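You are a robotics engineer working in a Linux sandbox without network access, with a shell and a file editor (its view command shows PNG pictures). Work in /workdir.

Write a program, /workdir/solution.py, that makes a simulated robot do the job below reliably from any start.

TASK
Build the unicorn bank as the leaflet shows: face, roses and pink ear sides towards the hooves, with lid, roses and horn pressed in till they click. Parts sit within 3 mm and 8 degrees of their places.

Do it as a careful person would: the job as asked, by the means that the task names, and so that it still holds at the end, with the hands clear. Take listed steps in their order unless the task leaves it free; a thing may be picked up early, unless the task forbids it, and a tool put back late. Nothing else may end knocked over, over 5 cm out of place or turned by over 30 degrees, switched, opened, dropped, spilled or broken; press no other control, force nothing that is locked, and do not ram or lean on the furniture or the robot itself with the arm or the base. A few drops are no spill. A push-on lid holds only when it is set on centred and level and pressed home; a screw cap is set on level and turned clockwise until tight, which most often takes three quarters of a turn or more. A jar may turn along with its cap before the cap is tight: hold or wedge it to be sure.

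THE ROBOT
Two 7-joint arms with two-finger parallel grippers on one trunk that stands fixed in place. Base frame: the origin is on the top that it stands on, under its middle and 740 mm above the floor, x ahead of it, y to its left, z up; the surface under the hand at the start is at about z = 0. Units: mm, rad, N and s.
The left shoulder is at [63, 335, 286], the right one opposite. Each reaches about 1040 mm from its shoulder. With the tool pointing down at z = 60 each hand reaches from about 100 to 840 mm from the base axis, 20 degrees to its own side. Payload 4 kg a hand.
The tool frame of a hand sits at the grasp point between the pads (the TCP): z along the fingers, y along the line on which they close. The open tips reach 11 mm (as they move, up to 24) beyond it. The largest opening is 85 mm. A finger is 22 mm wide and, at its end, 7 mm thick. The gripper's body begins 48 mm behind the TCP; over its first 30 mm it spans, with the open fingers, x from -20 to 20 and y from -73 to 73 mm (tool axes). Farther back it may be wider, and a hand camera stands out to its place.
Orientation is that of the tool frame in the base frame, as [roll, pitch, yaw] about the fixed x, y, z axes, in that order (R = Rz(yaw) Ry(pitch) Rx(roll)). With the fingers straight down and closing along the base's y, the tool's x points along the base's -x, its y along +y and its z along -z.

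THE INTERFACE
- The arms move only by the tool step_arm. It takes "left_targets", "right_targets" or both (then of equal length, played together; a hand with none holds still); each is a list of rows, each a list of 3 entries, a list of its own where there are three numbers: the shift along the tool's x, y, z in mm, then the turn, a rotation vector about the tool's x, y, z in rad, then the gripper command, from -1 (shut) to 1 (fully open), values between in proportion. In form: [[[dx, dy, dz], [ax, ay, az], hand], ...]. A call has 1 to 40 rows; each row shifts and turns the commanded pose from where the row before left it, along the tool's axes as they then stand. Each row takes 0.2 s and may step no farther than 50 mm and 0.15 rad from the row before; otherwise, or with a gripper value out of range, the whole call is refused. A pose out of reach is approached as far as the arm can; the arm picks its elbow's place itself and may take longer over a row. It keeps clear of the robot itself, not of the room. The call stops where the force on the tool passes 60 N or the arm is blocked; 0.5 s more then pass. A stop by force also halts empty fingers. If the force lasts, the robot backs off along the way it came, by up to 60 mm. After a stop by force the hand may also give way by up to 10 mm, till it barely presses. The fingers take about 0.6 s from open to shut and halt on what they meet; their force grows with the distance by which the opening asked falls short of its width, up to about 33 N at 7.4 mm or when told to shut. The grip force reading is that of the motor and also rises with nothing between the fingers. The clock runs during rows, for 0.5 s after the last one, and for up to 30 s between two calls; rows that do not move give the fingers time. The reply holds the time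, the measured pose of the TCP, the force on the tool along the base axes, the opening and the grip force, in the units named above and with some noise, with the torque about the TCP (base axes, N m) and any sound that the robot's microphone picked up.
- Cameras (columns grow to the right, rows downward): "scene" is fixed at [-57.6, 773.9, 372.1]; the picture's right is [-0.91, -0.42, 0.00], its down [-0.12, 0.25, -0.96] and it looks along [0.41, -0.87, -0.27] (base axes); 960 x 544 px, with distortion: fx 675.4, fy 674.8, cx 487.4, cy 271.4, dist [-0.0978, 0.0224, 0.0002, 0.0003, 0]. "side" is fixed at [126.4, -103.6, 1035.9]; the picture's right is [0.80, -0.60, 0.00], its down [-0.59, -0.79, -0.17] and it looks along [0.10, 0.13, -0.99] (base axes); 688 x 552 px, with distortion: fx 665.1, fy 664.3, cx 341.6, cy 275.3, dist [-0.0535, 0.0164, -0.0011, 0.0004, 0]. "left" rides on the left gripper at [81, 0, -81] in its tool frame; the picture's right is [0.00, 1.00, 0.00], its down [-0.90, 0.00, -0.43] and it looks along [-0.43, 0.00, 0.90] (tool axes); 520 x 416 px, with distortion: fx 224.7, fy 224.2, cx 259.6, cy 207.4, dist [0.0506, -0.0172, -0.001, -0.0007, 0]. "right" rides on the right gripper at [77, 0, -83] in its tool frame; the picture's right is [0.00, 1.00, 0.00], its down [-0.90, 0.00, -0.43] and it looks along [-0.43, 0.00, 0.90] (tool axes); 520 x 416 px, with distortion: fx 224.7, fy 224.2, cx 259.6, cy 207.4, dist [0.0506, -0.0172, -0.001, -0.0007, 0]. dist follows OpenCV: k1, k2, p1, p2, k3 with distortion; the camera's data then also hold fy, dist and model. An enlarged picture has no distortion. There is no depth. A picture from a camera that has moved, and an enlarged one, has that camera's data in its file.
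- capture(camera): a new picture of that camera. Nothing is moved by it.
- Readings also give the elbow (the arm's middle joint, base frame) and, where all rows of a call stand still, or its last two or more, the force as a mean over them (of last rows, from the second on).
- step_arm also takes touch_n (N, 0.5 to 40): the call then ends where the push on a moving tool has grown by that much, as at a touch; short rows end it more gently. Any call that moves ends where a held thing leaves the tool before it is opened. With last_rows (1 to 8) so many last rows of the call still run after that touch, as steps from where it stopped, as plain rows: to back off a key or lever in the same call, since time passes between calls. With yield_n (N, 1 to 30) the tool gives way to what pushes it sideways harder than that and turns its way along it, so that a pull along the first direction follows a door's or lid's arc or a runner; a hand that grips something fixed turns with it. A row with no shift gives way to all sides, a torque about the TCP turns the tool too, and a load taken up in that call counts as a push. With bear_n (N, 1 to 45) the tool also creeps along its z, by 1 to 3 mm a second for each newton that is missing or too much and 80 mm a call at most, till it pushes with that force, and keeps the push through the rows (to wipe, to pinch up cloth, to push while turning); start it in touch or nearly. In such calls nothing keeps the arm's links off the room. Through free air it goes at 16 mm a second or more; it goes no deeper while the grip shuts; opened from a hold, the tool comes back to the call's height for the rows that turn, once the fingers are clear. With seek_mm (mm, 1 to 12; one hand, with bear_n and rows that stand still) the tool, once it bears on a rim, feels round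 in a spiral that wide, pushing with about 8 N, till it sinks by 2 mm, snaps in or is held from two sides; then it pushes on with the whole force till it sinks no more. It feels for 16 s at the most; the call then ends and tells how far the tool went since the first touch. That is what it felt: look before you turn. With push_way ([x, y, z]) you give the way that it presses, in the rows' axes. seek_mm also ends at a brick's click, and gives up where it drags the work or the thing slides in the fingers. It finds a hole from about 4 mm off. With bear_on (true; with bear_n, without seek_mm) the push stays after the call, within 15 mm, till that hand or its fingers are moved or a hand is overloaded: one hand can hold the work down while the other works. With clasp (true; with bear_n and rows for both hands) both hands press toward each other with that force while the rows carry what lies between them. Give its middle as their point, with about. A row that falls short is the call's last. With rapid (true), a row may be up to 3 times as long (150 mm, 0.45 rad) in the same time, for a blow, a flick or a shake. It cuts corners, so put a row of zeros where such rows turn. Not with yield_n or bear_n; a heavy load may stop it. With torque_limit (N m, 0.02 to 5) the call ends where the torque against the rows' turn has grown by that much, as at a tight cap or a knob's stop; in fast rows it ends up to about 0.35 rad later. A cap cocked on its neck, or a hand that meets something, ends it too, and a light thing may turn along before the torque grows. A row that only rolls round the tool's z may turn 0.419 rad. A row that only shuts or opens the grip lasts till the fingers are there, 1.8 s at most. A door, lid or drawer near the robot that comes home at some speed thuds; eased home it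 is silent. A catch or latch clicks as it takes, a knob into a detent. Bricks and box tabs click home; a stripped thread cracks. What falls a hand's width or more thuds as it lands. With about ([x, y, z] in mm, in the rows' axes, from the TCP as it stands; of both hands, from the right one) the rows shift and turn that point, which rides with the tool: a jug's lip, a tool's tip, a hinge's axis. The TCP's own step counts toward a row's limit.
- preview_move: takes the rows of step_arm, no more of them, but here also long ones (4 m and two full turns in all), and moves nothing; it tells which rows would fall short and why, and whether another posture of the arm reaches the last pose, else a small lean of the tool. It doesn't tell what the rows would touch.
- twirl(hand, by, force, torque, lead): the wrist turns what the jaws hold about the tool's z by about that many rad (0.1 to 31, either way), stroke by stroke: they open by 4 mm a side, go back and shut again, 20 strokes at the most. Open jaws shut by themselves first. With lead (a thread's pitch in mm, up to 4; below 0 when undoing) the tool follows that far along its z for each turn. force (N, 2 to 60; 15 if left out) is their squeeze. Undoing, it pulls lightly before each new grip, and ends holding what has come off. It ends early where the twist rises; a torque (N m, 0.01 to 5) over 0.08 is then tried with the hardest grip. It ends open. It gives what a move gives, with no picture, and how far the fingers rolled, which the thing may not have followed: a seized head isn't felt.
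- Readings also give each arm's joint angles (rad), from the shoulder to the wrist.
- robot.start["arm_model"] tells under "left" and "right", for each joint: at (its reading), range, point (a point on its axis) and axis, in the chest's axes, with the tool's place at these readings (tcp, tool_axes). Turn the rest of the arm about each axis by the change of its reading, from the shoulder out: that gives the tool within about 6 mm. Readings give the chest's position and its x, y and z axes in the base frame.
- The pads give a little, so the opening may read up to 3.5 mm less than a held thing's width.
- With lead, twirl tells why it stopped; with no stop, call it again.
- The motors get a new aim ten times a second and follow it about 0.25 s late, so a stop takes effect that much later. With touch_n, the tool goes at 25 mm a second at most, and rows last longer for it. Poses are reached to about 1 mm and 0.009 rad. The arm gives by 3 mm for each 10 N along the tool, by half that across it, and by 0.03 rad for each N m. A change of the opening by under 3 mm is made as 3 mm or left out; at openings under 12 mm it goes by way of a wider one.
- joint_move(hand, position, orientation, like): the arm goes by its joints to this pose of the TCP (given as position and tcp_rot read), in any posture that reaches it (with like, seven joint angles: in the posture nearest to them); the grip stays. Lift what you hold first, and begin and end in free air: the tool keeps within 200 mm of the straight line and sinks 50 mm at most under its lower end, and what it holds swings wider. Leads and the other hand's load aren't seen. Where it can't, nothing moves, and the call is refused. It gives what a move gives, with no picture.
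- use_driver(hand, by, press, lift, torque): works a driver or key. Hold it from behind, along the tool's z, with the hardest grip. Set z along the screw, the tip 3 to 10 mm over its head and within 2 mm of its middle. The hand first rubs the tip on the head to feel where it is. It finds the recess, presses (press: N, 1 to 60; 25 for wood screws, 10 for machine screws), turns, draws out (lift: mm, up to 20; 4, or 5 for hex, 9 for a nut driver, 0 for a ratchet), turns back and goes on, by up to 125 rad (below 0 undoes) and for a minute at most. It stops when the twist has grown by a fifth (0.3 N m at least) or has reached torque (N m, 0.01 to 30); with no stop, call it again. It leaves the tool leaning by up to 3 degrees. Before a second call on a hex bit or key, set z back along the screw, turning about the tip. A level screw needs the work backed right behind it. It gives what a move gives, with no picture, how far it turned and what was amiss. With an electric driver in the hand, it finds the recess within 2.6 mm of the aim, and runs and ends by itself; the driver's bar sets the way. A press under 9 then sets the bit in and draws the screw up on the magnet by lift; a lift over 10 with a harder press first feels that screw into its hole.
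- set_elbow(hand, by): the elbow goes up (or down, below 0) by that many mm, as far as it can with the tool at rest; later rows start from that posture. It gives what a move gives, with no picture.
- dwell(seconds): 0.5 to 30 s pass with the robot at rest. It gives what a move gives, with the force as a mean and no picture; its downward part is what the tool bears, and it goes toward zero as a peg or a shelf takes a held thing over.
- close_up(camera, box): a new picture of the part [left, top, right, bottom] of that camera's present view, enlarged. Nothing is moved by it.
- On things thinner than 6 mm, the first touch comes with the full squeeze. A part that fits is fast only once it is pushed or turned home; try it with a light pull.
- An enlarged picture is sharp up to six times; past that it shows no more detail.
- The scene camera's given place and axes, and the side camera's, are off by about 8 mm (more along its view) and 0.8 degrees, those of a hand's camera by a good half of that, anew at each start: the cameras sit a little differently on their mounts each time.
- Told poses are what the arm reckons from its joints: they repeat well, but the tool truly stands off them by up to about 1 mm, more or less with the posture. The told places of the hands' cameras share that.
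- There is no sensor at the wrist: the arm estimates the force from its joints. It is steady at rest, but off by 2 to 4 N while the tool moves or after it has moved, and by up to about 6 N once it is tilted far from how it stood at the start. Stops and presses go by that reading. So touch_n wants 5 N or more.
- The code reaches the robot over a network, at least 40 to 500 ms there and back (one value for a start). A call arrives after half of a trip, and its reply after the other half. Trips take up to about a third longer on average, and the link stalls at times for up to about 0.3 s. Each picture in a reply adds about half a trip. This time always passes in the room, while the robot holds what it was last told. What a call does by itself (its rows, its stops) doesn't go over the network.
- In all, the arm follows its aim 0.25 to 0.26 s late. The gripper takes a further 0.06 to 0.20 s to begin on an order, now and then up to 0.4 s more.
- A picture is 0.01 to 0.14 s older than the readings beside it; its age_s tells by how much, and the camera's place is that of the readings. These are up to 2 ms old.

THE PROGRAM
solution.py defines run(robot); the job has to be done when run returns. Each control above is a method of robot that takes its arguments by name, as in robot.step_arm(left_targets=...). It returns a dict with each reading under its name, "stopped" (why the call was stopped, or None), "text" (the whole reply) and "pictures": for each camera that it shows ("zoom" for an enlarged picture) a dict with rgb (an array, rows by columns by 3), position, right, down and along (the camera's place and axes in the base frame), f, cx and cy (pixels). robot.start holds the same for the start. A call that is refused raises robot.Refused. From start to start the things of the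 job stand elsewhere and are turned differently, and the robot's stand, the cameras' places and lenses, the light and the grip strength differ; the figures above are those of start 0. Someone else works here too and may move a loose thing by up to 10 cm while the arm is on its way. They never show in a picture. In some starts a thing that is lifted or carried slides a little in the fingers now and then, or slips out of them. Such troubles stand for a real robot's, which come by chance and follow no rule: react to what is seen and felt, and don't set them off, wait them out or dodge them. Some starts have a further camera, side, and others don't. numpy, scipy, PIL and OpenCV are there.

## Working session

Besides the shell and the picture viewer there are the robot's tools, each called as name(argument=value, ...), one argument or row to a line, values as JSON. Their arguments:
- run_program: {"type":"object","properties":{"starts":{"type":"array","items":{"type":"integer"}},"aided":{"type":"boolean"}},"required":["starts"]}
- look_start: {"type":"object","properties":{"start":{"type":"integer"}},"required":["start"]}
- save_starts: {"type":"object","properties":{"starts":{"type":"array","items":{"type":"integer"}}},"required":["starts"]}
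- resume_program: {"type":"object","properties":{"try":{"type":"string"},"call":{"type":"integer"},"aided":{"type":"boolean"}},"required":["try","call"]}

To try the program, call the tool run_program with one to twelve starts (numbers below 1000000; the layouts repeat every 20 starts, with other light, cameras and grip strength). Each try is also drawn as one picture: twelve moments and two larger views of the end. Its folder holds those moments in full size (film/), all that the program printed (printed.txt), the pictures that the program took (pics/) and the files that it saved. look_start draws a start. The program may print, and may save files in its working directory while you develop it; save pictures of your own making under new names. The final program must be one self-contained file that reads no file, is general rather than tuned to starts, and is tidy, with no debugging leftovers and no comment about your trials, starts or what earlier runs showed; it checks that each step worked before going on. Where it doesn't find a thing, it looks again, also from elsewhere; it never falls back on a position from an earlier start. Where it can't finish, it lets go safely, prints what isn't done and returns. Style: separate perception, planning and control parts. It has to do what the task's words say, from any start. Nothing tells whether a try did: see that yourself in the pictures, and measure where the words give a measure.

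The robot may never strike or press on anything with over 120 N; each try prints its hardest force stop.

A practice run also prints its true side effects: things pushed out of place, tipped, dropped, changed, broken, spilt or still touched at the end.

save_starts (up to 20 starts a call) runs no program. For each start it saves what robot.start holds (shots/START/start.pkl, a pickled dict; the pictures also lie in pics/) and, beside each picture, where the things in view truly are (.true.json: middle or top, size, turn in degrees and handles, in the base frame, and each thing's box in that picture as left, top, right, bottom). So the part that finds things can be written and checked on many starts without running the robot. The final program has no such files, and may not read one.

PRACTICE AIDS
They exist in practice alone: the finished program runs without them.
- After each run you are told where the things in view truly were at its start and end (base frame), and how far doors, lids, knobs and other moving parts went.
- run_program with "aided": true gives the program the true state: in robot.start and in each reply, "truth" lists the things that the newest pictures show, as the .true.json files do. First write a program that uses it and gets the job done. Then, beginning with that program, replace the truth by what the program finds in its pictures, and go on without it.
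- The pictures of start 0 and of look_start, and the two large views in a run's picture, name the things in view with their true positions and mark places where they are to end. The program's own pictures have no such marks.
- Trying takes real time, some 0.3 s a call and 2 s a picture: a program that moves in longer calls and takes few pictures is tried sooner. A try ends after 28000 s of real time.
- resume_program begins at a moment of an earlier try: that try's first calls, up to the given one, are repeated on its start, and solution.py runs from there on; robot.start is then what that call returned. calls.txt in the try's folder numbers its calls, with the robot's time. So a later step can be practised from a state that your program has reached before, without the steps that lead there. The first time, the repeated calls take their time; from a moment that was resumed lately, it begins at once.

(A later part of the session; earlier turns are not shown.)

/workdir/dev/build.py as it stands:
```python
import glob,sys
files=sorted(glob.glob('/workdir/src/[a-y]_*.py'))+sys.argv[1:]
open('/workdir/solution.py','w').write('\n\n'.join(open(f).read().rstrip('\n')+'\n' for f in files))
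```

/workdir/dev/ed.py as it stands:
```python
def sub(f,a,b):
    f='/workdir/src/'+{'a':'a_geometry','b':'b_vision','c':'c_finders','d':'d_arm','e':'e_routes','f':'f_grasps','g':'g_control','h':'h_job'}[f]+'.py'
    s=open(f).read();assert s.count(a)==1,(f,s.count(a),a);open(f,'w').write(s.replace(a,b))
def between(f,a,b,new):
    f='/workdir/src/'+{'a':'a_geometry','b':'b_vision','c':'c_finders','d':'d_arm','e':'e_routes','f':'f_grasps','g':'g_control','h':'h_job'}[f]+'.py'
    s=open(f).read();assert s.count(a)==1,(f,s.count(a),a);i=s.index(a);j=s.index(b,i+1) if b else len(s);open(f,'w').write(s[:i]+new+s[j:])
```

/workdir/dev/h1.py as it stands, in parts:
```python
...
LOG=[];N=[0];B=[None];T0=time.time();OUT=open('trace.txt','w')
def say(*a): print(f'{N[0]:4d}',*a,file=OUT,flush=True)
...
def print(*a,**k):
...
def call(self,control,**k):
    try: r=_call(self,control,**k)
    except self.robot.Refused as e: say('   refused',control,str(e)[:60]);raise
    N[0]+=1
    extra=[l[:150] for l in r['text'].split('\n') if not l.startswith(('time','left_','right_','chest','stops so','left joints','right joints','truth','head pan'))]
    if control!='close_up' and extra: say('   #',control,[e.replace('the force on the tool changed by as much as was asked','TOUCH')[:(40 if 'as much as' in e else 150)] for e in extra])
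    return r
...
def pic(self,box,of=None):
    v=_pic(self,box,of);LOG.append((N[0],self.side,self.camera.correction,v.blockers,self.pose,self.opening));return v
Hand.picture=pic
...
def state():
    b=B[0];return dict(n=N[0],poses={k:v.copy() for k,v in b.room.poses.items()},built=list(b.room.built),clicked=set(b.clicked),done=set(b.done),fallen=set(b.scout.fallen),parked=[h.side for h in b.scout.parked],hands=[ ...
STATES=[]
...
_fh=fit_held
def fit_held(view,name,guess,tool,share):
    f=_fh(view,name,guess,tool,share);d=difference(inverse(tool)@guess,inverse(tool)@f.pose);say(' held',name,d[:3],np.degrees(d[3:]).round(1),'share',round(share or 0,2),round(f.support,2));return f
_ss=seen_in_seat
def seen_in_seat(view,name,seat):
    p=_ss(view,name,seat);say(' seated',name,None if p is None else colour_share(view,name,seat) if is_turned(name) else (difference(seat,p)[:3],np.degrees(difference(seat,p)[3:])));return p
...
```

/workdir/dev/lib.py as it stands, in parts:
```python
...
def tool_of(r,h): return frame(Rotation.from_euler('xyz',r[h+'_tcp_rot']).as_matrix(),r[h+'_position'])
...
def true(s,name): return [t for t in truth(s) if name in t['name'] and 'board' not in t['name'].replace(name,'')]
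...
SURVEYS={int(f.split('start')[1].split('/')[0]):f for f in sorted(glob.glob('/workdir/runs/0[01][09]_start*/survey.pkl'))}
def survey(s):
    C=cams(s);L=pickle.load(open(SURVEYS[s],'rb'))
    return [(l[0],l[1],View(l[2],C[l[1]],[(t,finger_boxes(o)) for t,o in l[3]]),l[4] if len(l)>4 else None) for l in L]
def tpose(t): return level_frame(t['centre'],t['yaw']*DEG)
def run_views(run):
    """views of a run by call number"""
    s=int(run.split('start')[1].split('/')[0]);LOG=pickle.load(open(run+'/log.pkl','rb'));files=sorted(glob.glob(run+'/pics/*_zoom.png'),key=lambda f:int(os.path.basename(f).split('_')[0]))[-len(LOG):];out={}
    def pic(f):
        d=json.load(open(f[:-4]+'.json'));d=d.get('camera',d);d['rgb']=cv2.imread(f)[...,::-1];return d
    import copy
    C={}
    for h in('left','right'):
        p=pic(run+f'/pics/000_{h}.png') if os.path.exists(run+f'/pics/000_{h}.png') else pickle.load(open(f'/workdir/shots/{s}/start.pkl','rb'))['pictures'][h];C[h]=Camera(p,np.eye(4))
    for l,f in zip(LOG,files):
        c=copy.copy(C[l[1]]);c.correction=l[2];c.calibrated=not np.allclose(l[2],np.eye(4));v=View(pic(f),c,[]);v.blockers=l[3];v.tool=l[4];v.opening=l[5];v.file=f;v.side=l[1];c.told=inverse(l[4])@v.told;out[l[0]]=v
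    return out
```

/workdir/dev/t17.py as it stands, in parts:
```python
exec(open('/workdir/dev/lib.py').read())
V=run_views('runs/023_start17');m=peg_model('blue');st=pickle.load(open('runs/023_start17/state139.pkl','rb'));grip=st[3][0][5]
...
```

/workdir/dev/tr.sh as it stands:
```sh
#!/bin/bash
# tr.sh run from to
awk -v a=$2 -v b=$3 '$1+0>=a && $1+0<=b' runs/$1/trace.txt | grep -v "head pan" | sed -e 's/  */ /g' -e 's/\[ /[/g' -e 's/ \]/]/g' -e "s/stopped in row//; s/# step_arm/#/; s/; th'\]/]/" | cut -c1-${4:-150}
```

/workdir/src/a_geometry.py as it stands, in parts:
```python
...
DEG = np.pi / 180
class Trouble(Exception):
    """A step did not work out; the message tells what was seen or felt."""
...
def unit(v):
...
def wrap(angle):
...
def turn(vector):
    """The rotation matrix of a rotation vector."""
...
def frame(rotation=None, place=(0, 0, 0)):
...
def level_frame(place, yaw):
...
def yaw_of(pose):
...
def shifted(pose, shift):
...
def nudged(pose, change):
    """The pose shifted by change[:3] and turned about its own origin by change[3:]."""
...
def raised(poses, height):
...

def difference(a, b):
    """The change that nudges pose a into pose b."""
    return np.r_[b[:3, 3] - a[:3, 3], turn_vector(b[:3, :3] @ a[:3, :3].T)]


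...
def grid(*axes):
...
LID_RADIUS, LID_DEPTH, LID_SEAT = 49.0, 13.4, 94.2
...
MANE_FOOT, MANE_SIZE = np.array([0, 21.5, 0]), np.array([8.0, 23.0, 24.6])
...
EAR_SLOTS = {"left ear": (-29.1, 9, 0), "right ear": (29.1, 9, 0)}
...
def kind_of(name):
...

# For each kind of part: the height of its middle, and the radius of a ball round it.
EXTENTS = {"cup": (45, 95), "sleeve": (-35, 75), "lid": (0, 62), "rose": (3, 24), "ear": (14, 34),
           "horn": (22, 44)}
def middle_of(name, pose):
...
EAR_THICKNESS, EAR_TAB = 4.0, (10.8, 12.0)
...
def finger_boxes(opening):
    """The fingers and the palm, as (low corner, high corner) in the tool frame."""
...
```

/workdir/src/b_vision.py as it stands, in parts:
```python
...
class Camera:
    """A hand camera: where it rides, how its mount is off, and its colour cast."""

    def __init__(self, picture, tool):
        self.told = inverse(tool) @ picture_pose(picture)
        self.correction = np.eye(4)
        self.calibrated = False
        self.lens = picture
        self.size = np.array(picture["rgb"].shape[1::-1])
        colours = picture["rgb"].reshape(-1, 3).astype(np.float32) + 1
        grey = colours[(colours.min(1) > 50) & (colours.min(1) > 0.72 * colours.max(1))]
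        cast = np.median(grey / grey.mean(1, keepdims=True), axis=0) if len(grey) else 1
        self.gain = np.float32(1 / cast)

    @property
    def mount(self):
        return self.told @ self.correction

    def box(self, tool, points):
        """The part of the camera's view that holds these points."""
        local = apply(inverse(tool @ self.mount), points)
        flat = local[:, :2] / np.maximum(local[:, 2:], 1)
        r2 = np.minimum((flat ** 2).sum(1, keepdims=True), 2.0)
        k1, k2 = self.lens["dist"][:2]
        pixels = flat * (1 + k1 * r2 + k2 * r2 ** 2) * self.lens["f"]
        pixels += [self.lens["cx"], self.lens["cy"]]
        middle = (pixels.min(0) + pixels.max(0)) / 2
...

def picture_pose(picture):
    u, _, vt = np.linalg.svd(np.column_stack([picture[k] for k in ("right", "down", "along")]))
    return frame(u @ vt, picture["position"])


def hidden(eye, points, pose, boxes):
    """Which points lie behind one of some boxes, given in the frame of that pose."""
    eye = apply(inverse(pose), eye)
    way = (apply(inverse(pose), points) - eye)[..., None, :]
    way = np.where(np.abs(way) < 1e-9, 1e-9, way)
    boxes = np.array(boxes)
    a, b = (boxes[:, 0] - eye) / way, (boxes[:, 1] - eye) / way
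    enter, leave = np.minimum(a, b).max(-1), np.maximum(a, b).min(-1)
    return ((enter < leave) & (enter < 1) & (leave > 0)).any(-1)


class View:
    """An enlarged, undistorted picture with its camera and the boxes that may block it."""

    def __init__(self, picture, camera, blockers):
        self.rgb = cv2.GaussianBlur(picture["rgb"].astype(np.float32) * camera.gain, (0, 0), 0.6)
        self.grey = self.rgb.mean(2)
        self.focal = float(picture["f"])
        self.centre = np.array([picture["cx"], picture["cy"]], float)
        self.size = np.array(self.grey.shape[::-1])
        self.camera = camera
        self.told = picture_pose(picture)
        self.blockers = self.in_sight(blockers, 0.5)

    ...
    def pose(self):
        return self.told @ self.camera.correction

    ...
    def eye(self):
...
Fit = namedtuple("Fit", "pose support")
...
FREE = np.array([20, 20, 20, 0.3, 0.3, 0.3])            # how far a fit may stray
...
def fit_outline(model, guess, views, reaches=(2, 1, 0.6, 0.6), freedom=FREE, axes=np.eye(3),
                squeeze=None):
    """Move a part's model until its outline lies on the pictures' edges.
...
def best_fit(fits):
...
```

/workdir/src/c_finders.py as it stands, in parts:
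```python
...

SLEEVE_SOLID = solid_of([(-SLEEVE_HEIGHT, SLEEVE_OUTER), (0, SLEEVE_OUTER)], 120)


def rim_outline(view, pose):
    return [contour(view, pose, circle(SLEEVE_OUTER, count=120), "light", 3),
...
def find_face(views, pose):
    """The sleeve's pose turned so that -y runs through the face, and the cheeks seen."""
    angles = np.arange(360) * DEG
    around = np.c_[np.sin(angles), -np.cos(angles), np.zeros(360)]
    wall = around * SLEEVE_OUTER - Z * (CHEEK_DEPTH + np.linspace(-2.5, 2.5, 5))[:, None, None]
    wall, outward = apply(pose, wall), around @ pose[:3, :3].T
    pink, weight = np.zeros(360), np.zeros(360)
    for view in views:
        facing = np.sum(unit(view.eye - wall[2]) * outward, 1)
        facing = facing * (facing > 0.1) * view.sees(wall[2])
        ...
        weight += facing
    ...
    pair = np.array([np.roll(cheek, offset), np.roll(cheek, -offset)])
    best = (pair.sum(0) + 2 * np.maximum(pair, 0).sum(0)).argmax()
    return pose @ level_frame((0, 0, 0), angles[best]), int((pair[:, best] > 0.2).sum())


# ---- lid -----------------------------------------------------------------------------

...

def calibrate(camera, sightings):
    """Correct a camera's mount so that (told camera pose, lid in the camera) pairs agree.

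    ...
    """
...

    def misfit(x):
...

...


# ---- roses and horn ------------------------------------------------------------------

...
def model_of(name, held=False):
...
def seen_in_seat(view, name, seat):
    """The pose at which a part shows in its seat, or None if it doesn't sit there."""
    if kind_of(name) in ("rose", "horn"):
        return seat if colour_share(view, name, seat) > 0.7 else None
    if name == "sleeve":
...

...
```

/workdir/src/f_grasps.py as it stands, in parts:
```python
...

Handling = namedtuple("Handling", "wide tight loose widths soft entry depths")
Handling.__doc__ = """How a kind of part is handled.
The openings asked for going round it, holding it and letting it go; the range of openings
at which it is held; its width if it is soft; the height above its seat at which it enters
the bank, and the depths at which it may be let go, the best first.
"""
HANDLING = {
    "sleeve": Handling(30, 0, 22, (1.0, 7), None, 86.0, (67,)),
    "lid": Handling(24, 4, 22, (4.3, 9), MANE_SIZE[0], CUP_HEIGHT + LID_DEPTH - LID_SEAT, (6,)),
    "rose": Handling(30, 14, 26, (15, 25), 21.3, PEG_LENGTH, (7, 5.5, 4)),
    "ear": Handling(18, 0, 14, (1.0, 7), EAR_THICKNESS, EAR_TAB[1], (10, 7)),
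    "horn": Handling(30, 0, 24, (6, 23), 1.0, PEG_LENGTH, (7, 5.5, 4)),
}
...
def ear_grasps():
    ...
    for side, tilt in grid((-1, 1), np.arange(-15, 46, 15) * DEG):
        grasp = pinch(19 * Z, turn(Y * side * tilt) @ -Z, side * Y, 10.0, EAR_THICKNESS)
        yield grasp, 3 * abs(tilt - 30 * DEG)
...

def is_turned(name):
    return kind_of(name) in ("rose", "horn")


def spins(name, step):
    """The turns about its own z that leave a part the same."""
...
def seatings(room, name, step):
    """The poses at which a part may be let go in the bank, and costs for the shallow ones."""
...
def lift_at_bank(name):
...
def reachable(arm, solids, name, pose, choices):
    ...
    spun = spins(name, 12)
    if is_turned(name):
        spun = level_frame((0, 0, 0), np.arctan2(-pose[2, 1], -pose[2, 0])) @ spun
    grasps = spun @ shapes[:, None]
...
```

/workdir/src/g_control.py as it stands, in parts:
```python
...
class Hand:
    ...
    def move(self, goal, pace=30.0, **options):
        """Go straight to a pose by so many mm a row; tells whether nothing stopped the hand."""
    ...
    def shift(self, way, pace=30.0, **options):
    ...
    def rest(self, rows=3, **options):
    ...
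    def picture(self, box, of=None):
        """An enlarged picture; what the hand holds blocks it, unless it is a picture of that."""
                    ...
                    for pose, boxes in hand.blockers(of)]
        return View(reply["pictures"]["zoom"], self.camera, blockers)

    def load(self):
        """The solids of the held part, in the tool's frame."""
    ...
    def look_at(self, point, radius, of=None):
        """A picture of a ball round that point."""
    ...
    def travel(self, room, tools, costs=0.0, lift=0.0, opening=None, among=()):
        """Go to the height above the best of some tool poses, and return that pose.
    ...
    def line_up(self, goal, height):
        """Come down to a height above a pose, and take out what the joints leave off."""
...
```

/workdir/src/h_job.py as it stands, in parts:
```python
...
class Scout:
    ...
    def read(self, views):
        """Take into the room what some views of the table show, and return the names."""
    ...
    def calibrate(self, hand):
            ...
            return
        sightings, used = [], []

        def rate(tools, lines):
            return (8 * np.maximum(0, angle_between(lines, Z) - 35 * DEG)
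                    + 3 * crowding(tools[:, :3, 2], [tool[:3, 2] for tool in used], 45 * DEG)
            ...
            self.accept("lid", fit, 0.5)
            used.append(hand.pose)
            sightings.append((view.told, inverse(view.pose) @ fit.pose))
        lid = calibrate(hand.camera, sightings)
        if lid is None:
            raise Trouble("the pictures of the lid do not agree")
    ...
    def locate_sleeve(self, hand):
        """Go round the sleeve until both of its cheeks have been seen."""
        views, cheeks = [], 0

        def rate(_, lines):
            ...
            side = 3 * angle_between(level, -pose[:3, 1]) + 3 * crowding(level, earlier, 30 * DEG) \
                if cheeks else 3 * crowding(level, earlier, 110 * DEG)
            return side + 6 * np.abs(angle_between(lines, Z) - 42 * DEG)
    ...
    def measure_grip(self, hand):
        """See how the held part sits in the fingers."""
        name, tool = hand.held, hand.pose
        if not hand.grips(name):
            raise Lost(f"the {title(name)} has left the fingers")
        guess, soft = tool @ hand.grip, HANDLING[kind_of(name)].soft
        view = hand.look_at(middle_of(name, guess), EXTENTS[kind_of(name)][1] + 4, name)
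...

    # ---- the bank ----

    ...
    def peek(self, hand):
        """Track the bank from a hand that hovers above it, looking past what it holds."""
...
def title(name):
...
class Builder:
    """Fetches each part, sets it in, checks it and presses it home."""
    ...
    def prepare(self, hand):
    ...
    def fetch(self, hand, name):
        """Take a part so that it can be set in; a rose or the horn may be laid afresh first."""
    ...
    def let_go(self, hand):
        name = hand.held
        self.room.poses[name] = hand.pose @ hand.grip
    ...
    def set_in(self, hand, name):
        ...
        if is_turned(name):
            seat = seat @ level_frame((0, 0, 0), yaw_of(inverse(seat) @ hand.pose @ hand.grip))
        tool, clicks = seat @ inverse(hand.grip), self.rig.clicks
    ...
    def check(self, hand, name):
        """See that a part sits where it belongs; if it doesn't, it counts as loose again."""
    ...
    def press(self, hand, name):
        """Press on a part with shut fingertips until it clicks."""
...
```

```bash
cd /workdir && python3 - <<'EOF'
import sys;sys.path.insert(0,'dev')
from ed import *
sub('b','''    """An enlarged, undistorted picture with its camera and the boxes that may block it."""

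    def __init__(self, picture, camera, blockers):''','''    """An enlarged, undistorted picture, taken at a tool pose, and the boxes that may block it."""

    def __init__(self, picture, camera, tool, blockers):''')
sub('b','''        self.camera = camera
        self.told = picture_pose(picture)
''','''        self.camera, self.tool = camera, tool
''')
sub('b','return self.told @ self.camera.correction','return self.tool @ self.camera.mount')
sub('b','''        self.told = inverse(tool) @ picture_pose(picture)
        self.correction = np.eye(4)
''','''        u, _, vt = np.linalg.svd(np.column_stack([picture[k] for k in ("right", "down", "along")]))
        self.mount = inverse(tool) @ frame(u @ vt, picture["position"])
''')
sub('b','''    @property
    def mount(self):
        return self.told @ self.correction

''','')
between('b','def picture_pose','def hidden','')
sub('b','where it rides, how its mount is off, and its colour cast','where it rides on the tool, its lens and its colour cast')
sub('g','self.camera, blockers)','self.camera, self.pose, blockers)')
between('c','def calibrate','# ---- roses and horn','''def calibrate(camera, sightings, height):
    """Correct a camera's mount so that (view, lid's pose in it) pairs agree.

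    The lid's height may be known.  Returns its pose, or None where the pairs do not agree.
    """
    scatter = np.array([0.3, 0.3, 0.35, 0.002, 0.002, 0.001])

    def misfit(x):
        correction, lid = nudged(np.eye(4), x[:6]), nudged(sightings[0][1], x[6:])
        errors = [difference(lid, view.pose @ correction @ inverse(view.pose) @ seen) / scatter
                  for view, seen in sightings]
        return np.concatenate(errors + [x[:6] / [4, 4, 5, 0.008, 0.008, 0.008],
                                        [(lid[2, 3] - height) / 0.4 if height else 0]])

    solution = least_squares(misfit, np.zeros(12), x_scale=np.r_[FREE, FREE]).x
    if np.abs(misfit(solution)).max() > 4:
        return None
    camera.mount, camera.calibrated = camera.mount @ nudged(np.eye(4), solution[:6]), True
    return nudged(sightings[0][1], solution[6:])


''')
sub('h','''        sightings, used = [], []

        def rate(tools, lines):
            return (''','''        sightings = []

        def rate(tools, lines):
            used = [view.tool for view, _ in sightings]
            return (''')
sub('h','''            used.append(hand.pose)
            sightings.append((view.told, inverse(view.pose) @ fit.pose))
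        lid = calibrate(hand.camera, sightings)
''','''            sightings.append((view, fit.pose))
        lid = calibrate(hand.camera, sightings, LID_SEAT if "lid" in self.room.built else None)
''')
sub('a','''def difference(a, b):''','''def spun_like(pose, model):
    """The pose turned about its own z so that it comes nearest to another."""
    return pose @ level_frame((0, 0, 0), yaw_of(inverse(pose) @ model))


def difference(a, b):''')
sub('h','''seat @ level_frame((0, 0, 0), yaw_of(inverse(seat) @ hand.pose @ hand.grip))''','spun_like(seat, hand.pose @ hand.grip)')
between('c','def fit_held','def seen_in_seat','''def fit_held(view, name, guess, squeeze):
    """Fit a part that may have slid in the fingers, and that they may press out of shape.

    A rose or the horn does not show how far off it is, since its width gives way.
    """
    model, closing = model_of(name, True), view.tool[:3, 1]
    across = unit(np.cross(closing, guess[:3, 3] - view.eye))
    axes = np.column_stack([across, closing, np.cross(across, closing)])
    freedom = FREE * [1, 1, 0.004 if is_turned(name) else 1, 1, 1, 1]
    pads = view.tool @ frame(place=15 * Z)
    fit = Fit(guess, 0.0)
    for slide, tilt in grid((0, -3, 3, -6, 6), (0, -0.2, 0.2)):
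        if fit.support < 0.75:
            start = shifted(pads @ frame(turn(Y * tilt)) @ inverse(pads) @ guess, slide * across)
            fit = best_fit([fit, fit_outline(model, start, [view], (3, 2, 1.5, 1, 0.6, 0.6),
                                             freedom, axes, squeeze)])
    pose = fit.pose if name == "lid" else spun_like(fit.pose, guess)
    if name == "sleeve":
        faced, certainty = find_face([view], pose)
        if certainty > 2 or certainty > -1 and abs(yaw_of(inverse(pose) @ faced)) < 12 * DEG:
            pose = faced
    return Fit(pose, fit.support)


''')
sub('f','''def is_turned(name):
    return kind_of(name) in ("rose", "horn")


''','')
sub('a','''# For each kind of part: the height''','''def is_turned(name):
    return kind_of(name) in ("rose", "horn")


# For each kind of part: the height''')
sub('c','''    if kind_of(name) in ("rose", "horn"):
        return seat''','''    if is_turned(name):
        return seat''')
sub('f','turn(Y * side * tilt) @ -Z','turn(Y * -side * tilt) @ -Z')
EOF
grep -n "find_face" src/*.py; python3 - <<'EOF'
s=open('/workdir/dev/lib.py').read()
i=s.index("    import copy\n")
s=s[:i]+'''    import copy
    st=pickle.load(open(run+'/start.pkl' if os.path.exists(run+'/start.pkl') else f'/workdir/shots/{s}/start.pkl','rb'))
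    C={h:Camera(st['pictures'][h],tool_of(st,h)) for h in('left','right')}
    for l,f in zip(LOG,files):
        c=copy.copy(C[l[1]]);p=pic(f)
        if len(l)==6:   # old logs: correction to the told camera pose
            u,_,vt=np.linalg.svd(np.column_stack([p[k] for k in("right","down","along")]));c.mount=inverse(l[4])@frame(u@vt,p['position'])@l[2];c.calibrated=not np.allclose(l[2],np.eye(4))
        else: c.mount=l[2];c.calibrated=l[6]
        v=View(p,c,l[4],[]);v.blockers=l[3];v.opening=l[5];v.file=f;v.side=l[1];out[l[0]]=v
    return out
'''
s=s.replace("View(l[2],C[l[1]],[(t,finger_boxes(o)) for t,o in l[3]])","View(l[2],C[l[1]],told_tool(l[2],C[l[1]]),[(t,finger_boxes(o)) for t,o in l[3]])").replace("def survey(s):","def told_tool(p,c): return frame(np.column_stack([p[k] for k in('right','down','along')]),p['position'])@inverse(c.mount)\ndef survey(s):")
open('/workdir/dev/lib.py','w').write(s)
s=open('/workdir/dev/h1.py').read()
s=s.replace("self.camera.correction,v.blockers,self.pose,self.opening)","self.camera.mount,v.blockers,self.pose,self.opening,self.camera.calibrated)").replace("h.camera.correction","h.camera.mount")
s=s.replace("def fit_held(view,name,guess,tool,share):\n    f=_fh(view,name,guess,tool,share);","def fit_held(view,name,guess,share):\n    tool=view.tool;f=_fh(view,name,guess,share);")
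open('/workdir/dev/h1.py','w').write(s)
EOF
cat > dev/t36.py <<'EOF'
from lib import *
import re
angles = np.arange(360) * DEG
for r in ('027_start9','028_start3','028_start12','028_start14','028_start18'):
  run='/workdir/runs/'+r;V=run_views(run);S=pickle.load(open(run+'/states.pkl','rb'))
  ks=[int(m[1]) for m in re.finditer(r'^ *(\d+)  fit sleeve',open(run+'/trace.txt').read(),re.M)]
  pose=[x for l,x in S if l=='pick'][0]['poses']['sleeve'];t=true(int(r.split('start')[1]),'sleeve')[0]['yaw']
  print(r,'true',t,[(round(np.degrees(yaw_of(p)),1),round(c,2)) for p,c in (find_face([V[k] for k in ks[:i+1]],pose) for i in range(len(ks)))])
  st=[x for l,x in S if l=='set_in'][0];grip=st['hands'][0][5]
  for k in [int(m[1]) for m in re.finditer(r'^ *(\d+)  held sleeve',open(run+'/trace.txt').read(),re.M)]:
    v=V[k];f=fit_held(v,'sleeve',v.tool@grip,None);p,c=find_face([v],f.pose);print('   held',k,np.degrees(difference(grip,inverse(v.tool)@f.pose)[3:]).round(1),round(f.support,2),round(c,2))
EOF
```

```text
src/c_finders.py:126:def find_face(views, pose):
src/c_finders.py:383:        faced, certainty = find_face([view], pose)
src/h_job.py:179:            self.room.poses["sleeve"], cheeks = find_face(views, fit.pose)
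```

```bash
cd /workdir && python3 - <<'EOF'
import sys;sys.path.insert(0,'dev')
from ed import *
sub('c','''def find_face(views, pose):
    """The sleeve's pose turned so that -y runs through the face, and the cheeks seen."""
''','''def find_face(views, pose, within=np.pi):
    """Turn the sleeve's pose, by so much at most, till -y runs between the pink cheeks.

    Returns it with the lead that it has over other turns, or with None if no cheek shows.
    """
''')
between('c','    best = (pair.sum(0)','# ---- lid','''    scores = (pair + 2 * np.maximum(pair, 0)).sum(0) - 9 * (np.abs(wrap(angles)) > within)
    best = scores.argmax()
    lead = scores[best] - scores[np.abs(wrap(angles - angles[best])) > 6 * DEG].max()
    return pose @ level_frame((0, 0, 0), angles[best]), lead if pair[:, best].max() > 0.2 else None


''')
sub('c','''        faced, certainty = find_face([view], pose)
        if certainty > 2 or certainty > -1 and abs(yaw_of(inverse(pose) @ faced)) < 12 * DEG:
            pose = faced
''','''        faced, lead = find_face([view], pose, 25 * DEG)
        if lead and lead > CLEAR_LEAD:
            pose = faced
''')
sub('c','''SLEEVE_OUTER)], 120)

''','''SLEEVE_OUTER)], 120)
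CLEAR_LEAD = 0.6

''')
sub('h','''until both of its cheeks have been seen."""
        views, cheeks = [], 0
''','''until it is clear where its face is."""
        views, lead = [], None
''')
sub('h','if cheeks else 3 *','if lead is not None else 3 *')
sub('h','''"], cheeks = find_face(views, fit.pose)
            if cheeks == 2:
                return
        if not cheeks:
            raise''','''"], lead = find_face(views, fit.pose)
            if lead and lead > CLEAR_LEAD and len(views) > 1:
                return
        raise''')
between('h','        guess, soft = tool @ hand.grip','    # ---- the bank','''        if name in EAR_SLOTS:           # the pads hide it, and they hold it straight
            return
        guess, soft = hand.pose @ hand.grip, HANDLING[kind_of(name)].soft
        view = hand.look_at(middle_of(name, guess), EXTENTS[kind_of(name)][1] + 4, name)
        fit = fit_held(view, name, view.tool @ hand.grip,
                       hand.opening / MANE_SIZE[0] if name == "lid" else soft)
        if fit.support < 0.35:
            raise Trouble(f"the {title(name)} does not show in the fingers")
        hand.grip = inverse(view.tool) @ fit.pose

''')
sub('h','name, tool = hand.held, hand.pose','name = hand.held')
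sub('f','(15, 25), 21.3,','(15, 25), 0.93,')
sub('f','(6, 23), 1.0,','(6, 23), 0.91,')
EOF
sed -i 's/round(c,2)/c and round(float(c),2)/g; s/p,c=find_face(\[v\],f.pose)/p,c=find_face([v],f.pose,25*DEG)/; s/round(np.degrees(yaw_of(p)),1)/round(float(np.degrees(yaw_of(p))),1)/' dev/t36.py; python3 dev/t36.py
```

```text
027_start9 true -46.0 [(-46.5, 0.16), (-46.5, 2.03)]
   held 43 [0.1 1.5 1. ] 0.82 1.97
   held 48 [-0.3  1.5  1. ] 0.74 1.72
028_start3 true 168.0 [(167.7, 2.0)]
   held 40 [ 0.  -0.2  1. ] 0.76 1.12
   held 46 [ 0.  -0.4  1. ] 0.84 1.08
028_start12 true 47.0 [(48.4, 0.44), (47.4, 1.75)]
   held 42 [-0.2 -0.   1. ] 0.86 1.83
   held 47 [0.  0.3 1. ] 0.62 1.77
028_start14 true -4.0 [(-5.0, 1.78)]
   held 39 [-0.1  0.1 -0. ] 0.87 1.1
   held 45 [0.1 0.1 0. ] 0.5 1.15
028_start18 true 101.0 [(159.6, None), (100.6, 1.0), (100.6, 1.0), (100.6, 1.0), (100.6, 1.0), (100.6, 1.0)]
   held 46 [-0.   0.1 -1. ] 0.87 1.14
   held 51 [-0.2  0.1 -1. ] 0.81 1.08
```

```bash
cd /workdir && python3 - <<'EOF'
import sys;sys.path.insert(0,'dev')
from ed import *
sub('h',' and len(views) > 1:\n                return',':\n                return')
between('h','        guess, soft = hand.pose @ hand.grip','        if fit.support < 0.35','''        kind = kind_of(name)
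        view = hand.look_at(middle_of(name, hand.pose @ hand.grip), EXTENTS[kind][1] + 4, name)
        fit = fit_held(view, name, view.tool @ hand.grip, HANDLING[kind].squeeze)
''')
sub('f','widths soft entry','widths squeeze entry')
sub('f','''its width if it is soft; the height above its seat at which it enters
the bank, and the depths at which it may be let go, the best first.''','''the share of its width that the fingers leave it; the height above its
seat at which it enters the bank, and the depths at which it may be let go, the best first.''')
sub('f','(4.3, 9), MANE_SIZE[0],','(4.3, 9), 0.6,')
sub('f','(1.0, 7), EAR_THICKNESS,','(1.0, 7), None,')
EOF
cat > dev/x1.py <<'EOF'
RESUME=('028_start3',138)
def scan(self,hand,name):
    room,handling=self.room,HANDLING[kind_of(name)]
    self.fetch(hand,name)
    self.scout.measure_grip(hand)
    poses,costs=seatings(room,name,10)
    tool=hand.travel(room,poses@inverse(hand.grip),costs,lift_at_bank(name),handling.loose)
    self.scout.peek(hand);self.scout.measure_grip(hand)
    seat=spun_like(raised(room.seat(name),11),hand.pose@hand.grip);tool=seat@inverse(hand.grip)
    closing=unit(tool[:3,1]*[1,1,0]);A=np.array([np.cross(closing,Z),closing,Z])
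    say('MARK hover',name,A[0]@tool[:3,2]);hand.line_up(tool,3)
    def peck(a,b,touch=5):
        hand.move(shifted(tool,np.array([a,b,2.5])@A),3);p0=A@difference(tool,hand.pose)[:3];f0=hand.force
        ok=hand.shift(-6.5*Z,.7,touch_n=touch);p=A@difference(tool,hand.pose)[:3]
        say('PECK',a,b,p0,p,np.degrees(A@difference(tool,hand.pose)[3:]).round(2),ok,A@(hand.force-f0),hand.opening)
        hand.shift((tool[2,3]+2.5-hand.aim[2,3])*Z,3)
    for a in (0,1,2,3,4,5,-1,-2,-3,-4,-5): peck(a,0)
    for b in (1,2,3,4,-1,-2,-3,-4): peck(0,b)
    hand.line_up(tool,4);self.scout.measure_grip(hand)
    hand.move(shifted(tool,np.array([2.5,1.5,1.0])@A),1)
    r=hand.rest(4,bear_n=8,seek_mm=5,push_way=(hand.pose[:3,:3].T@-Z).tolist());hand.aim=hand.pose
    say('SEEK',A@difference(tool,hand.pose)[:3],hand.opening,hand.force);hand.look_at(seat[:3,3],30,name)
    self.let_go(hand);room.poses[name]=room.seat(name);room.built.append(name)
    self.check(hand,name);self.press(hand,name)
def build(self):
    st=pickle.load(open('start.pkl','rb'))
    for h in self.rig.hands:
        h.camera=Camera(st['pictures'][h.side],frame(Rotation.from_euler('xyz',st[h.side+'_tcp_rot']).as_matrix(),st[h.side+'_position']))
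    self.prepare(self.rig.hands[0])
    for name in('pink','horn'):
        scan(self,self.rig.hands[0],name)
Builder.build=build
EOF
sed -i "s/ and extra: say/ and extra: say/; s/\[:(40 if 'as much as' in e else 150)\]/[:(40 if 'as much as' in e else 250)]/; s/extra=\[l\[:150\]/extra=[l[:250]/" dev/h1.py
python3 dev/build.py dev/h1.py dev/x1.py
```

```text
(no output)
```

resume_program(
  try="028_start3",
  call=138,
)

```text
start 3: the program ran to its end; ended at 800 s after 275 calls; force stops 0; side effects: none; picture: runs/029_start3/film.png
truly, at the start (base frame, mm): bank cup middle [334.0, 164.0, 45.0], turned -103.0 degrees; face sleeve middle [409.0, 302.0, 49.0], turned 168.0 degrees; foam ear middle [367.0, 5.0, 35.0], turned -92.0 degrees; foam ear middle [365.0, -50.0, 35.0], turned -92.0 degrees; maned bank lid middle [413.0, 462.0, 28.0], turned 43.0 degrees; peg rose middle [229.0, -69.0, 19.0], turned 6.0 degrees; peg rose middle [449.0, 200.0, 10.0], turned 58.0 degrees; peg rose middle [260.0, -130.0, 19.0], turned 68.0 degrees; peg horn middle [421.0, -53.0, 17.0], turned -87.0 degrees; bank second parts board middle [325.0, -48.0, 11.0], turned -92.0 degrees; bank first parts board middle [330.0, 390.0, 5.0], turned -95.0 degrees; leaflet middle [618.0, 178.0, 133.0], turned -89.0 degrees
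truly, at the end (base frame, mm): bank cup middle [334.0, 169.0, 45.0], turned -103.0 degrees; face sleeve middle [342.0, 167.0, 47.0], turned -102.0 degrees; foam ear middle [367.0, 5.0, 35.0], turned -92.0 degrees; foam ear middle [365.0, -50.0, 35.0], turned -92.0 degrees; maned bank lid middle [342.0, 167.0, 99.0], turned -103.0 degrees; peg rose middle [229.0, -69.0, 19.0], turned 6.0 degrees; peg rose middle [309.0, 174.0, 96.0], turned 150.0 degrees; peg rose middle [260.0, -130.0, 19.0], turned 68.0 degrees; peg horn middle [338.0, 168.0, 117.0], turned -139.0 degrees; bank first parts board middle [330.0, 390.0, 5.0], turned -95.0 degrees
Not done: pink rose, blue rose, yellow rose, left ear, right ear, horn.
```

```bash
cd /workdir; dev/tr.sh 029_start3 138 600 260 | grep -v "TOUCH"
```

```text
 140 fit lid [342.4 161.9 89.8] yaw -102.6 tilt 0.3 1.0
 142 fit lid [341.6 163.9 90.] yaw -102.6 tilt 0.3 0.98
 144 fit lid [340.2 165.7 92.4] yaw -102.6 tilt 0.1 1.0
 146 fit lid [338.9 163.9 92.4] yaw -102.6 tilt 0.1 1.0
 151 fit lid [339.6 159.8 92.3] yaw -102.8 tilt 0.2 1.0
 151 fit lid [341.8 162.6 93.7] yaw -102.5 tilt 0.0 1
 153 fit pink [446.2 201.5 7.2] yaw 13.4 tilt 86.8 [0.85 -0.52 0.06] 0.83
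 156 fit pink [446.4 201.5 9.1] yaw 22.1 tilt 85.6 [0.85 -0.53 0.08] 0.9
 156 building_grasps 53 3.3 2.3s
 156 pick left pink [289s]
 163 grasp [2.74 -3.78 9.11] point [0.56 -0.77 -0.31] cam [-0.18 0.25 -0.95] tilt 14
 164 confirm [0.29 -0.27 -0.]
 173 leave left open 21.6 19.5 tips 5.2 [1.1 -1.1 1.4]
 176 held pink [1.53 -2.62 0.89] [1.7 -2. -5.2] share 0.93 0.96
 177 refused joint_move it found no way there; nothing moved
 182 fit lid [341.9 162.5 93.5] yaw -102.5 tilt 0.0 0.98
 183 held pink [-0.02 0.05 -0.02] [-0. 0.5 0.1] share 0.93 0.93
 183 MARK hover pink 0.9444606623077116
 191 PECK 0 0 [-0.21 -0.03 1.67] [-0.15 -0.11 0.07] [0.19 -0.18 -0.02] False [-0.18 0.24 1.8] 22.1
 194 PECK 1 0 [0.93 -0.05 2.07] [0.91 -0.19 0.47] [-0.32 0.25 0.03] False [-0.52 -0.64 1.7] 22.1
 197 PECK 2 0 [1.61 -0.3 2.07] [1.95 -0.92 -4.63] [0.18 -0.17 -0.07] True [-1.22 -0.03 0.7] 22.1
 200 PECK 3 0 [3.05 -0.73 1.47] [2.92 -1.07 -4.33] [0.16 -0.17 -0.12] True [0.94 -0.43 2.3] 22.1
 203 PECK 4 0 [3.93 -0.57 1.77] [3.66 -1.39 -4.43] [0.2 -0.06 -0.07] True [0.26 0.32 1.1] 22.1
 206 PECK 5 0 [4.82 -1.28 1.87] [4.6 -2.32 -4.53] [0.16 -0.17 -0.12] True [-0.62 0.16 0.3] 22.1
 209 PECK -1 0 [-1.38 -1.64 2.07] [-1.6 -1.68 0.27] [0.16 -0.17 -0.12] False [-0.42 0.06 1.7] 22.1
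 212 PECK -2 0 [-1.49 0.02 2.07] [-1.61 -0.32 0.37] [0.16 -0.17 -0.12] False [0.32 -0.26 1.6] 22.1
 215 PECK -3 0 [-3.25 -0.29 2.17] [-3.33 -0.35 0.57] [-0.12 0.08 0.28] False [-0.72 0.46 2.4] 22.1
 218 PECK -4 0 [-3.75 -0.28 1.37] [-3.51 -0.11 0.37] [-0.12 0.08 0.28] False [0.34 0.38 2.3] 22.1
 221 PECK -5 0 [-5.39 -0.25 1.77] [-5.11 -0.3 0.07] [-0.16 0.09 -0.35] False [-0.02 -0.14 2.4] 22.1
 224 PECK 0 1 [-0.58 1.32 2.27] [-0.44 0.79 0.17] [0.24 -0.01 0.1] False [0.1 0.7 1.4] 22.1
 227 PECK 0 2 [0.5 1.87 2.47] [0.5 1.87 0.17] [0.24 -0.01 0.1] False [0.24 0.18 2.4] 22.1
 230 PECK 0 3 [-0.49 2.87 2.17] [-0.65 2.76 0.17] [-0.23 0.05 0.12] False [0.22 0.54 1.9] 22.1
 233 PECK 0 4 [-0.28 4.77 1.77] [0.08 3.79 0.07] [-0.23 0.05 -0.39] False [0.01 1. 2.] 22.1
 236 PECK 0 -1 [0.35 -0.61 2.07] [0.19 -0.73 0.47] [0.24 -0.01 0.1] False [0.24 -0.32 2.4] 22.1
 239 PECK 0 -2 [-0.03 -2.63 2.37] [0.38 -2.33 0.37] [0.24 -0.01 0.1] False [0.54 -0.22 2.2] 22.1
 242 PECK 0 -3 [-0.07 -3.41 2.27] [-0.75 -3.16 0.07] [-0.24 -0.01 0.06] False [-0.14 -0.48 2.3] 22.1
 245 PECK 0 -4 [0.32 -4.11 2.07] [0.22 -4.31 0.07] [-0.23 0.05 0.06] False [-0.66 -0.12 1.4] 22.1
 253 held pink [-0.01 0.03 -0.03] [-0.2 -0.1 0.4] share 0.93 0.84
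 255 # ['the left tool went since the first touch: [3.9, 1.3, -9.4]', ' 4 (left hand): it sank and bears again, or is held from two sides; the commanded pose is now the measured one']
 255 SEEK [6.78 -1.57 -9.83] 22.1 [-1.3 0. 2.8]
 258 leave left open 26.9 0.7 tips 105.9 [0.5 0.2 1.4]
 260 check left pink [521s]
 264 fit lid [343.5 162.7 93.2] yaw -102.6 tilt 0.1 0.98
 264 seated pink 1.0
 264 press left pink [530s]
 280 # ['heard: snap']
 281 leave left open 0.0 20.8 tips 108.6 [-2.4 -0.4 12.6]
 285 fit left ear [365.1 5.7 22.6] yaw -91.7 tilt 1.0 0.82
 287 fit right ear [362.9 -49.1 23.] yaw -91.0 tilt 1.1 0.84
 289 fit horn [419.2 -28.9 21.4] yaw -12.4 tilt 101.7 [0.06 -0.98 -0.2] 0.74
 292 fit horn [419.3 -29. 22.] yaw -3.2 tilt 101.6 [0.06 -0.98 -0.2] 0.66
 292 building_grasps 57 5.7 7.1s
 292 pick left horn [603s]
 294 grasp [-0.45 -4.65 19.12] point [-0.09 -0.94 -0.34] cam [0.03 0.34 -0.94] tilt 34
 295 confirm [-0.6 -0.52 -0.]
 300 leave left open 18.9 30.6 tips 13.4 [0.6 -1.5 -1.7]
 303 held horn [-0.25 -0.7 -0.14] [0.4 0.1 -1.] share 0.91 0.8
 308 fit lid [343.6 162.7 93.4] yaw -102.6 tilt 0.1 0.98
 309 held horn [0.01 0.16 0.01] [-0.1 0. 0.2] share 0.91 0.64
 309 MARK hover horn 0.9407352119556732
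 317 PECK 0 0 [0.67 0.32 2.16] [0.78 0.49 -4.04] [0.07 0.07 0.11] True [-0.44 0.62 0.7] 19.2
 320 PECK 1 0 [1.47 0.65 2.16] [1.31 0.4 -4.64] [0.07 0.02 0.06] True [-0.34 1.74 1.2] 19.2
 323 PECK 2 0 [2.07 0.87 1.86] [1.97 0.7 -4.84] [0.07 0.02 0.06] True [0.33 -0.79 2.2] 19.2
 326 PECK 3 0 [2.57 0.91 1.96] [2.63 0.64 -3.84] [0.07 0.02 0.06] True [0.2 -0.24 1.5] 19.2
 329 PECK 4 0 [3.57 1. 1.96] [3.13 0.68 -4.44] [0.07 0.02 0.06] True [0.71 0.39 0.7] 19.2
 332 PECK 5 0 [4.4 0.25 1.86] [4.06 0.46 -1.44] [0.03 0.07 0.06] False [-0.47 -0.18 -0.3] 19.2
 335 PECK -1 0 [-0.54 0.25 2.56] [-0.49 0.33 0.16] [0.02 -0.04 0.06] False [-0.56 0.81 2.3] 19.2
 338 PECK -2 0 [-2.06 -0.11 1.96] [-1.78 -0.04 0.16] [0.02 -0.04 0.06] False [-0.03 -0.81 2.] 19.2
 341 PECK -3 0 [-3.28 -0.76 1.96] [-3.22 -0.09 0.06] [-0.03 0.02 -0.38] False [0.12 -0.19 1.4] 19.2
 344 PECK -4 0 [-4.1 -0.37 1.86] [-3.97 -0.34 -0.14] [-0.03 0.08 0.07] False [0.19 0.12 2.8] 19.2
 347 PECK -5 0 [-5.65 0.35 2.06] [-5.38 0.42 -0.04] [-0.03 0.08 0.07] False [0.15 0.62 1.9] 19.2
 350 PECK 0 1 [-0.18 0.84 2.66] [-0.31 0.81 0.06] [-0.02 -0.15 0.19] False [0.61 -0.73 1.5] 19.2
 353 PECK 0 2 [0.26 1.75 2.06] [0.26 1.75 -0.14] [-0.04 -0.15 -0.38] False [-0.12 0.19 1.8] 19.2
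 356 PECK 0 3 [-0.26 3.37 1.96] [-0.26 3.37 -0.04] [-0.04 -0.15 0.07] False [1.06 -0.19 1.7] 19.2
 359 PECK 0 4 [0.15 3.46 1.76] [0.69 3.95 -0.04] [0.14 0.24 0.16] False [-0.13 0.55 1.6] 19.2
 362 PECK 0 -1 [-0.54 -0.69 2.26] [-0.52 -0.47 -0.04] [0.16 0.24 0.16] False [-0.73 -0.61 2.9] 19.2
 365 PECK 0 -2 [-0.26 -2.52 2.56] [-0.37 -2.33 -0.24] [-0.05 -0.38 -0.21] False [0.63 -0.51 1.3] 19.2
 368 PECK 0 -3 [0.27 -3.19 1.66] [0.13 -3.22 -0.04] [-0.25 0.03 -0.12] False [0.24 -0.38 2.6] 19.2
 371 PECK 0 -4 [-0.63 -3.69 2.06] [0.15 -3.95 0.06] [0.16 0.24 0.1] False [-0.43 0.26 2.9] 19.2
 379 held horn [-0.01 0.08 0.] [-0.2 -0. 0.5] share 0.91 0.63
 381 # ['the left tool went since the first touch: [0.1, -0.6, -8.4]', ' 4 (left hand): it sank and bears again, or is held from two sides; the commanded pose is now the measured one']
 381 SEEK [2.41 1.6 -9.14] 19.2 [0.4 -0.2 2.5]
 384 leave left open 24.0 0.4 tips 113.9 [-0.6 0.3 3.7]
 386 check left horn [804s]
 390 fit lid [341.4 167. 93.3] yaw -102.6 tilt 0.0 0.99
 390 seated horn 0.8541666666666666
 390 press left horn [813s]
 408 # ['heard: snap']
 409 leave left open 0.0 21.6 tips 151.2 [-1.4 -1. 14.4]
 412 !! Not done: pink rose, blue rose, yellow rose, left ear, right ear, horn.
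 412 end [850s]
```

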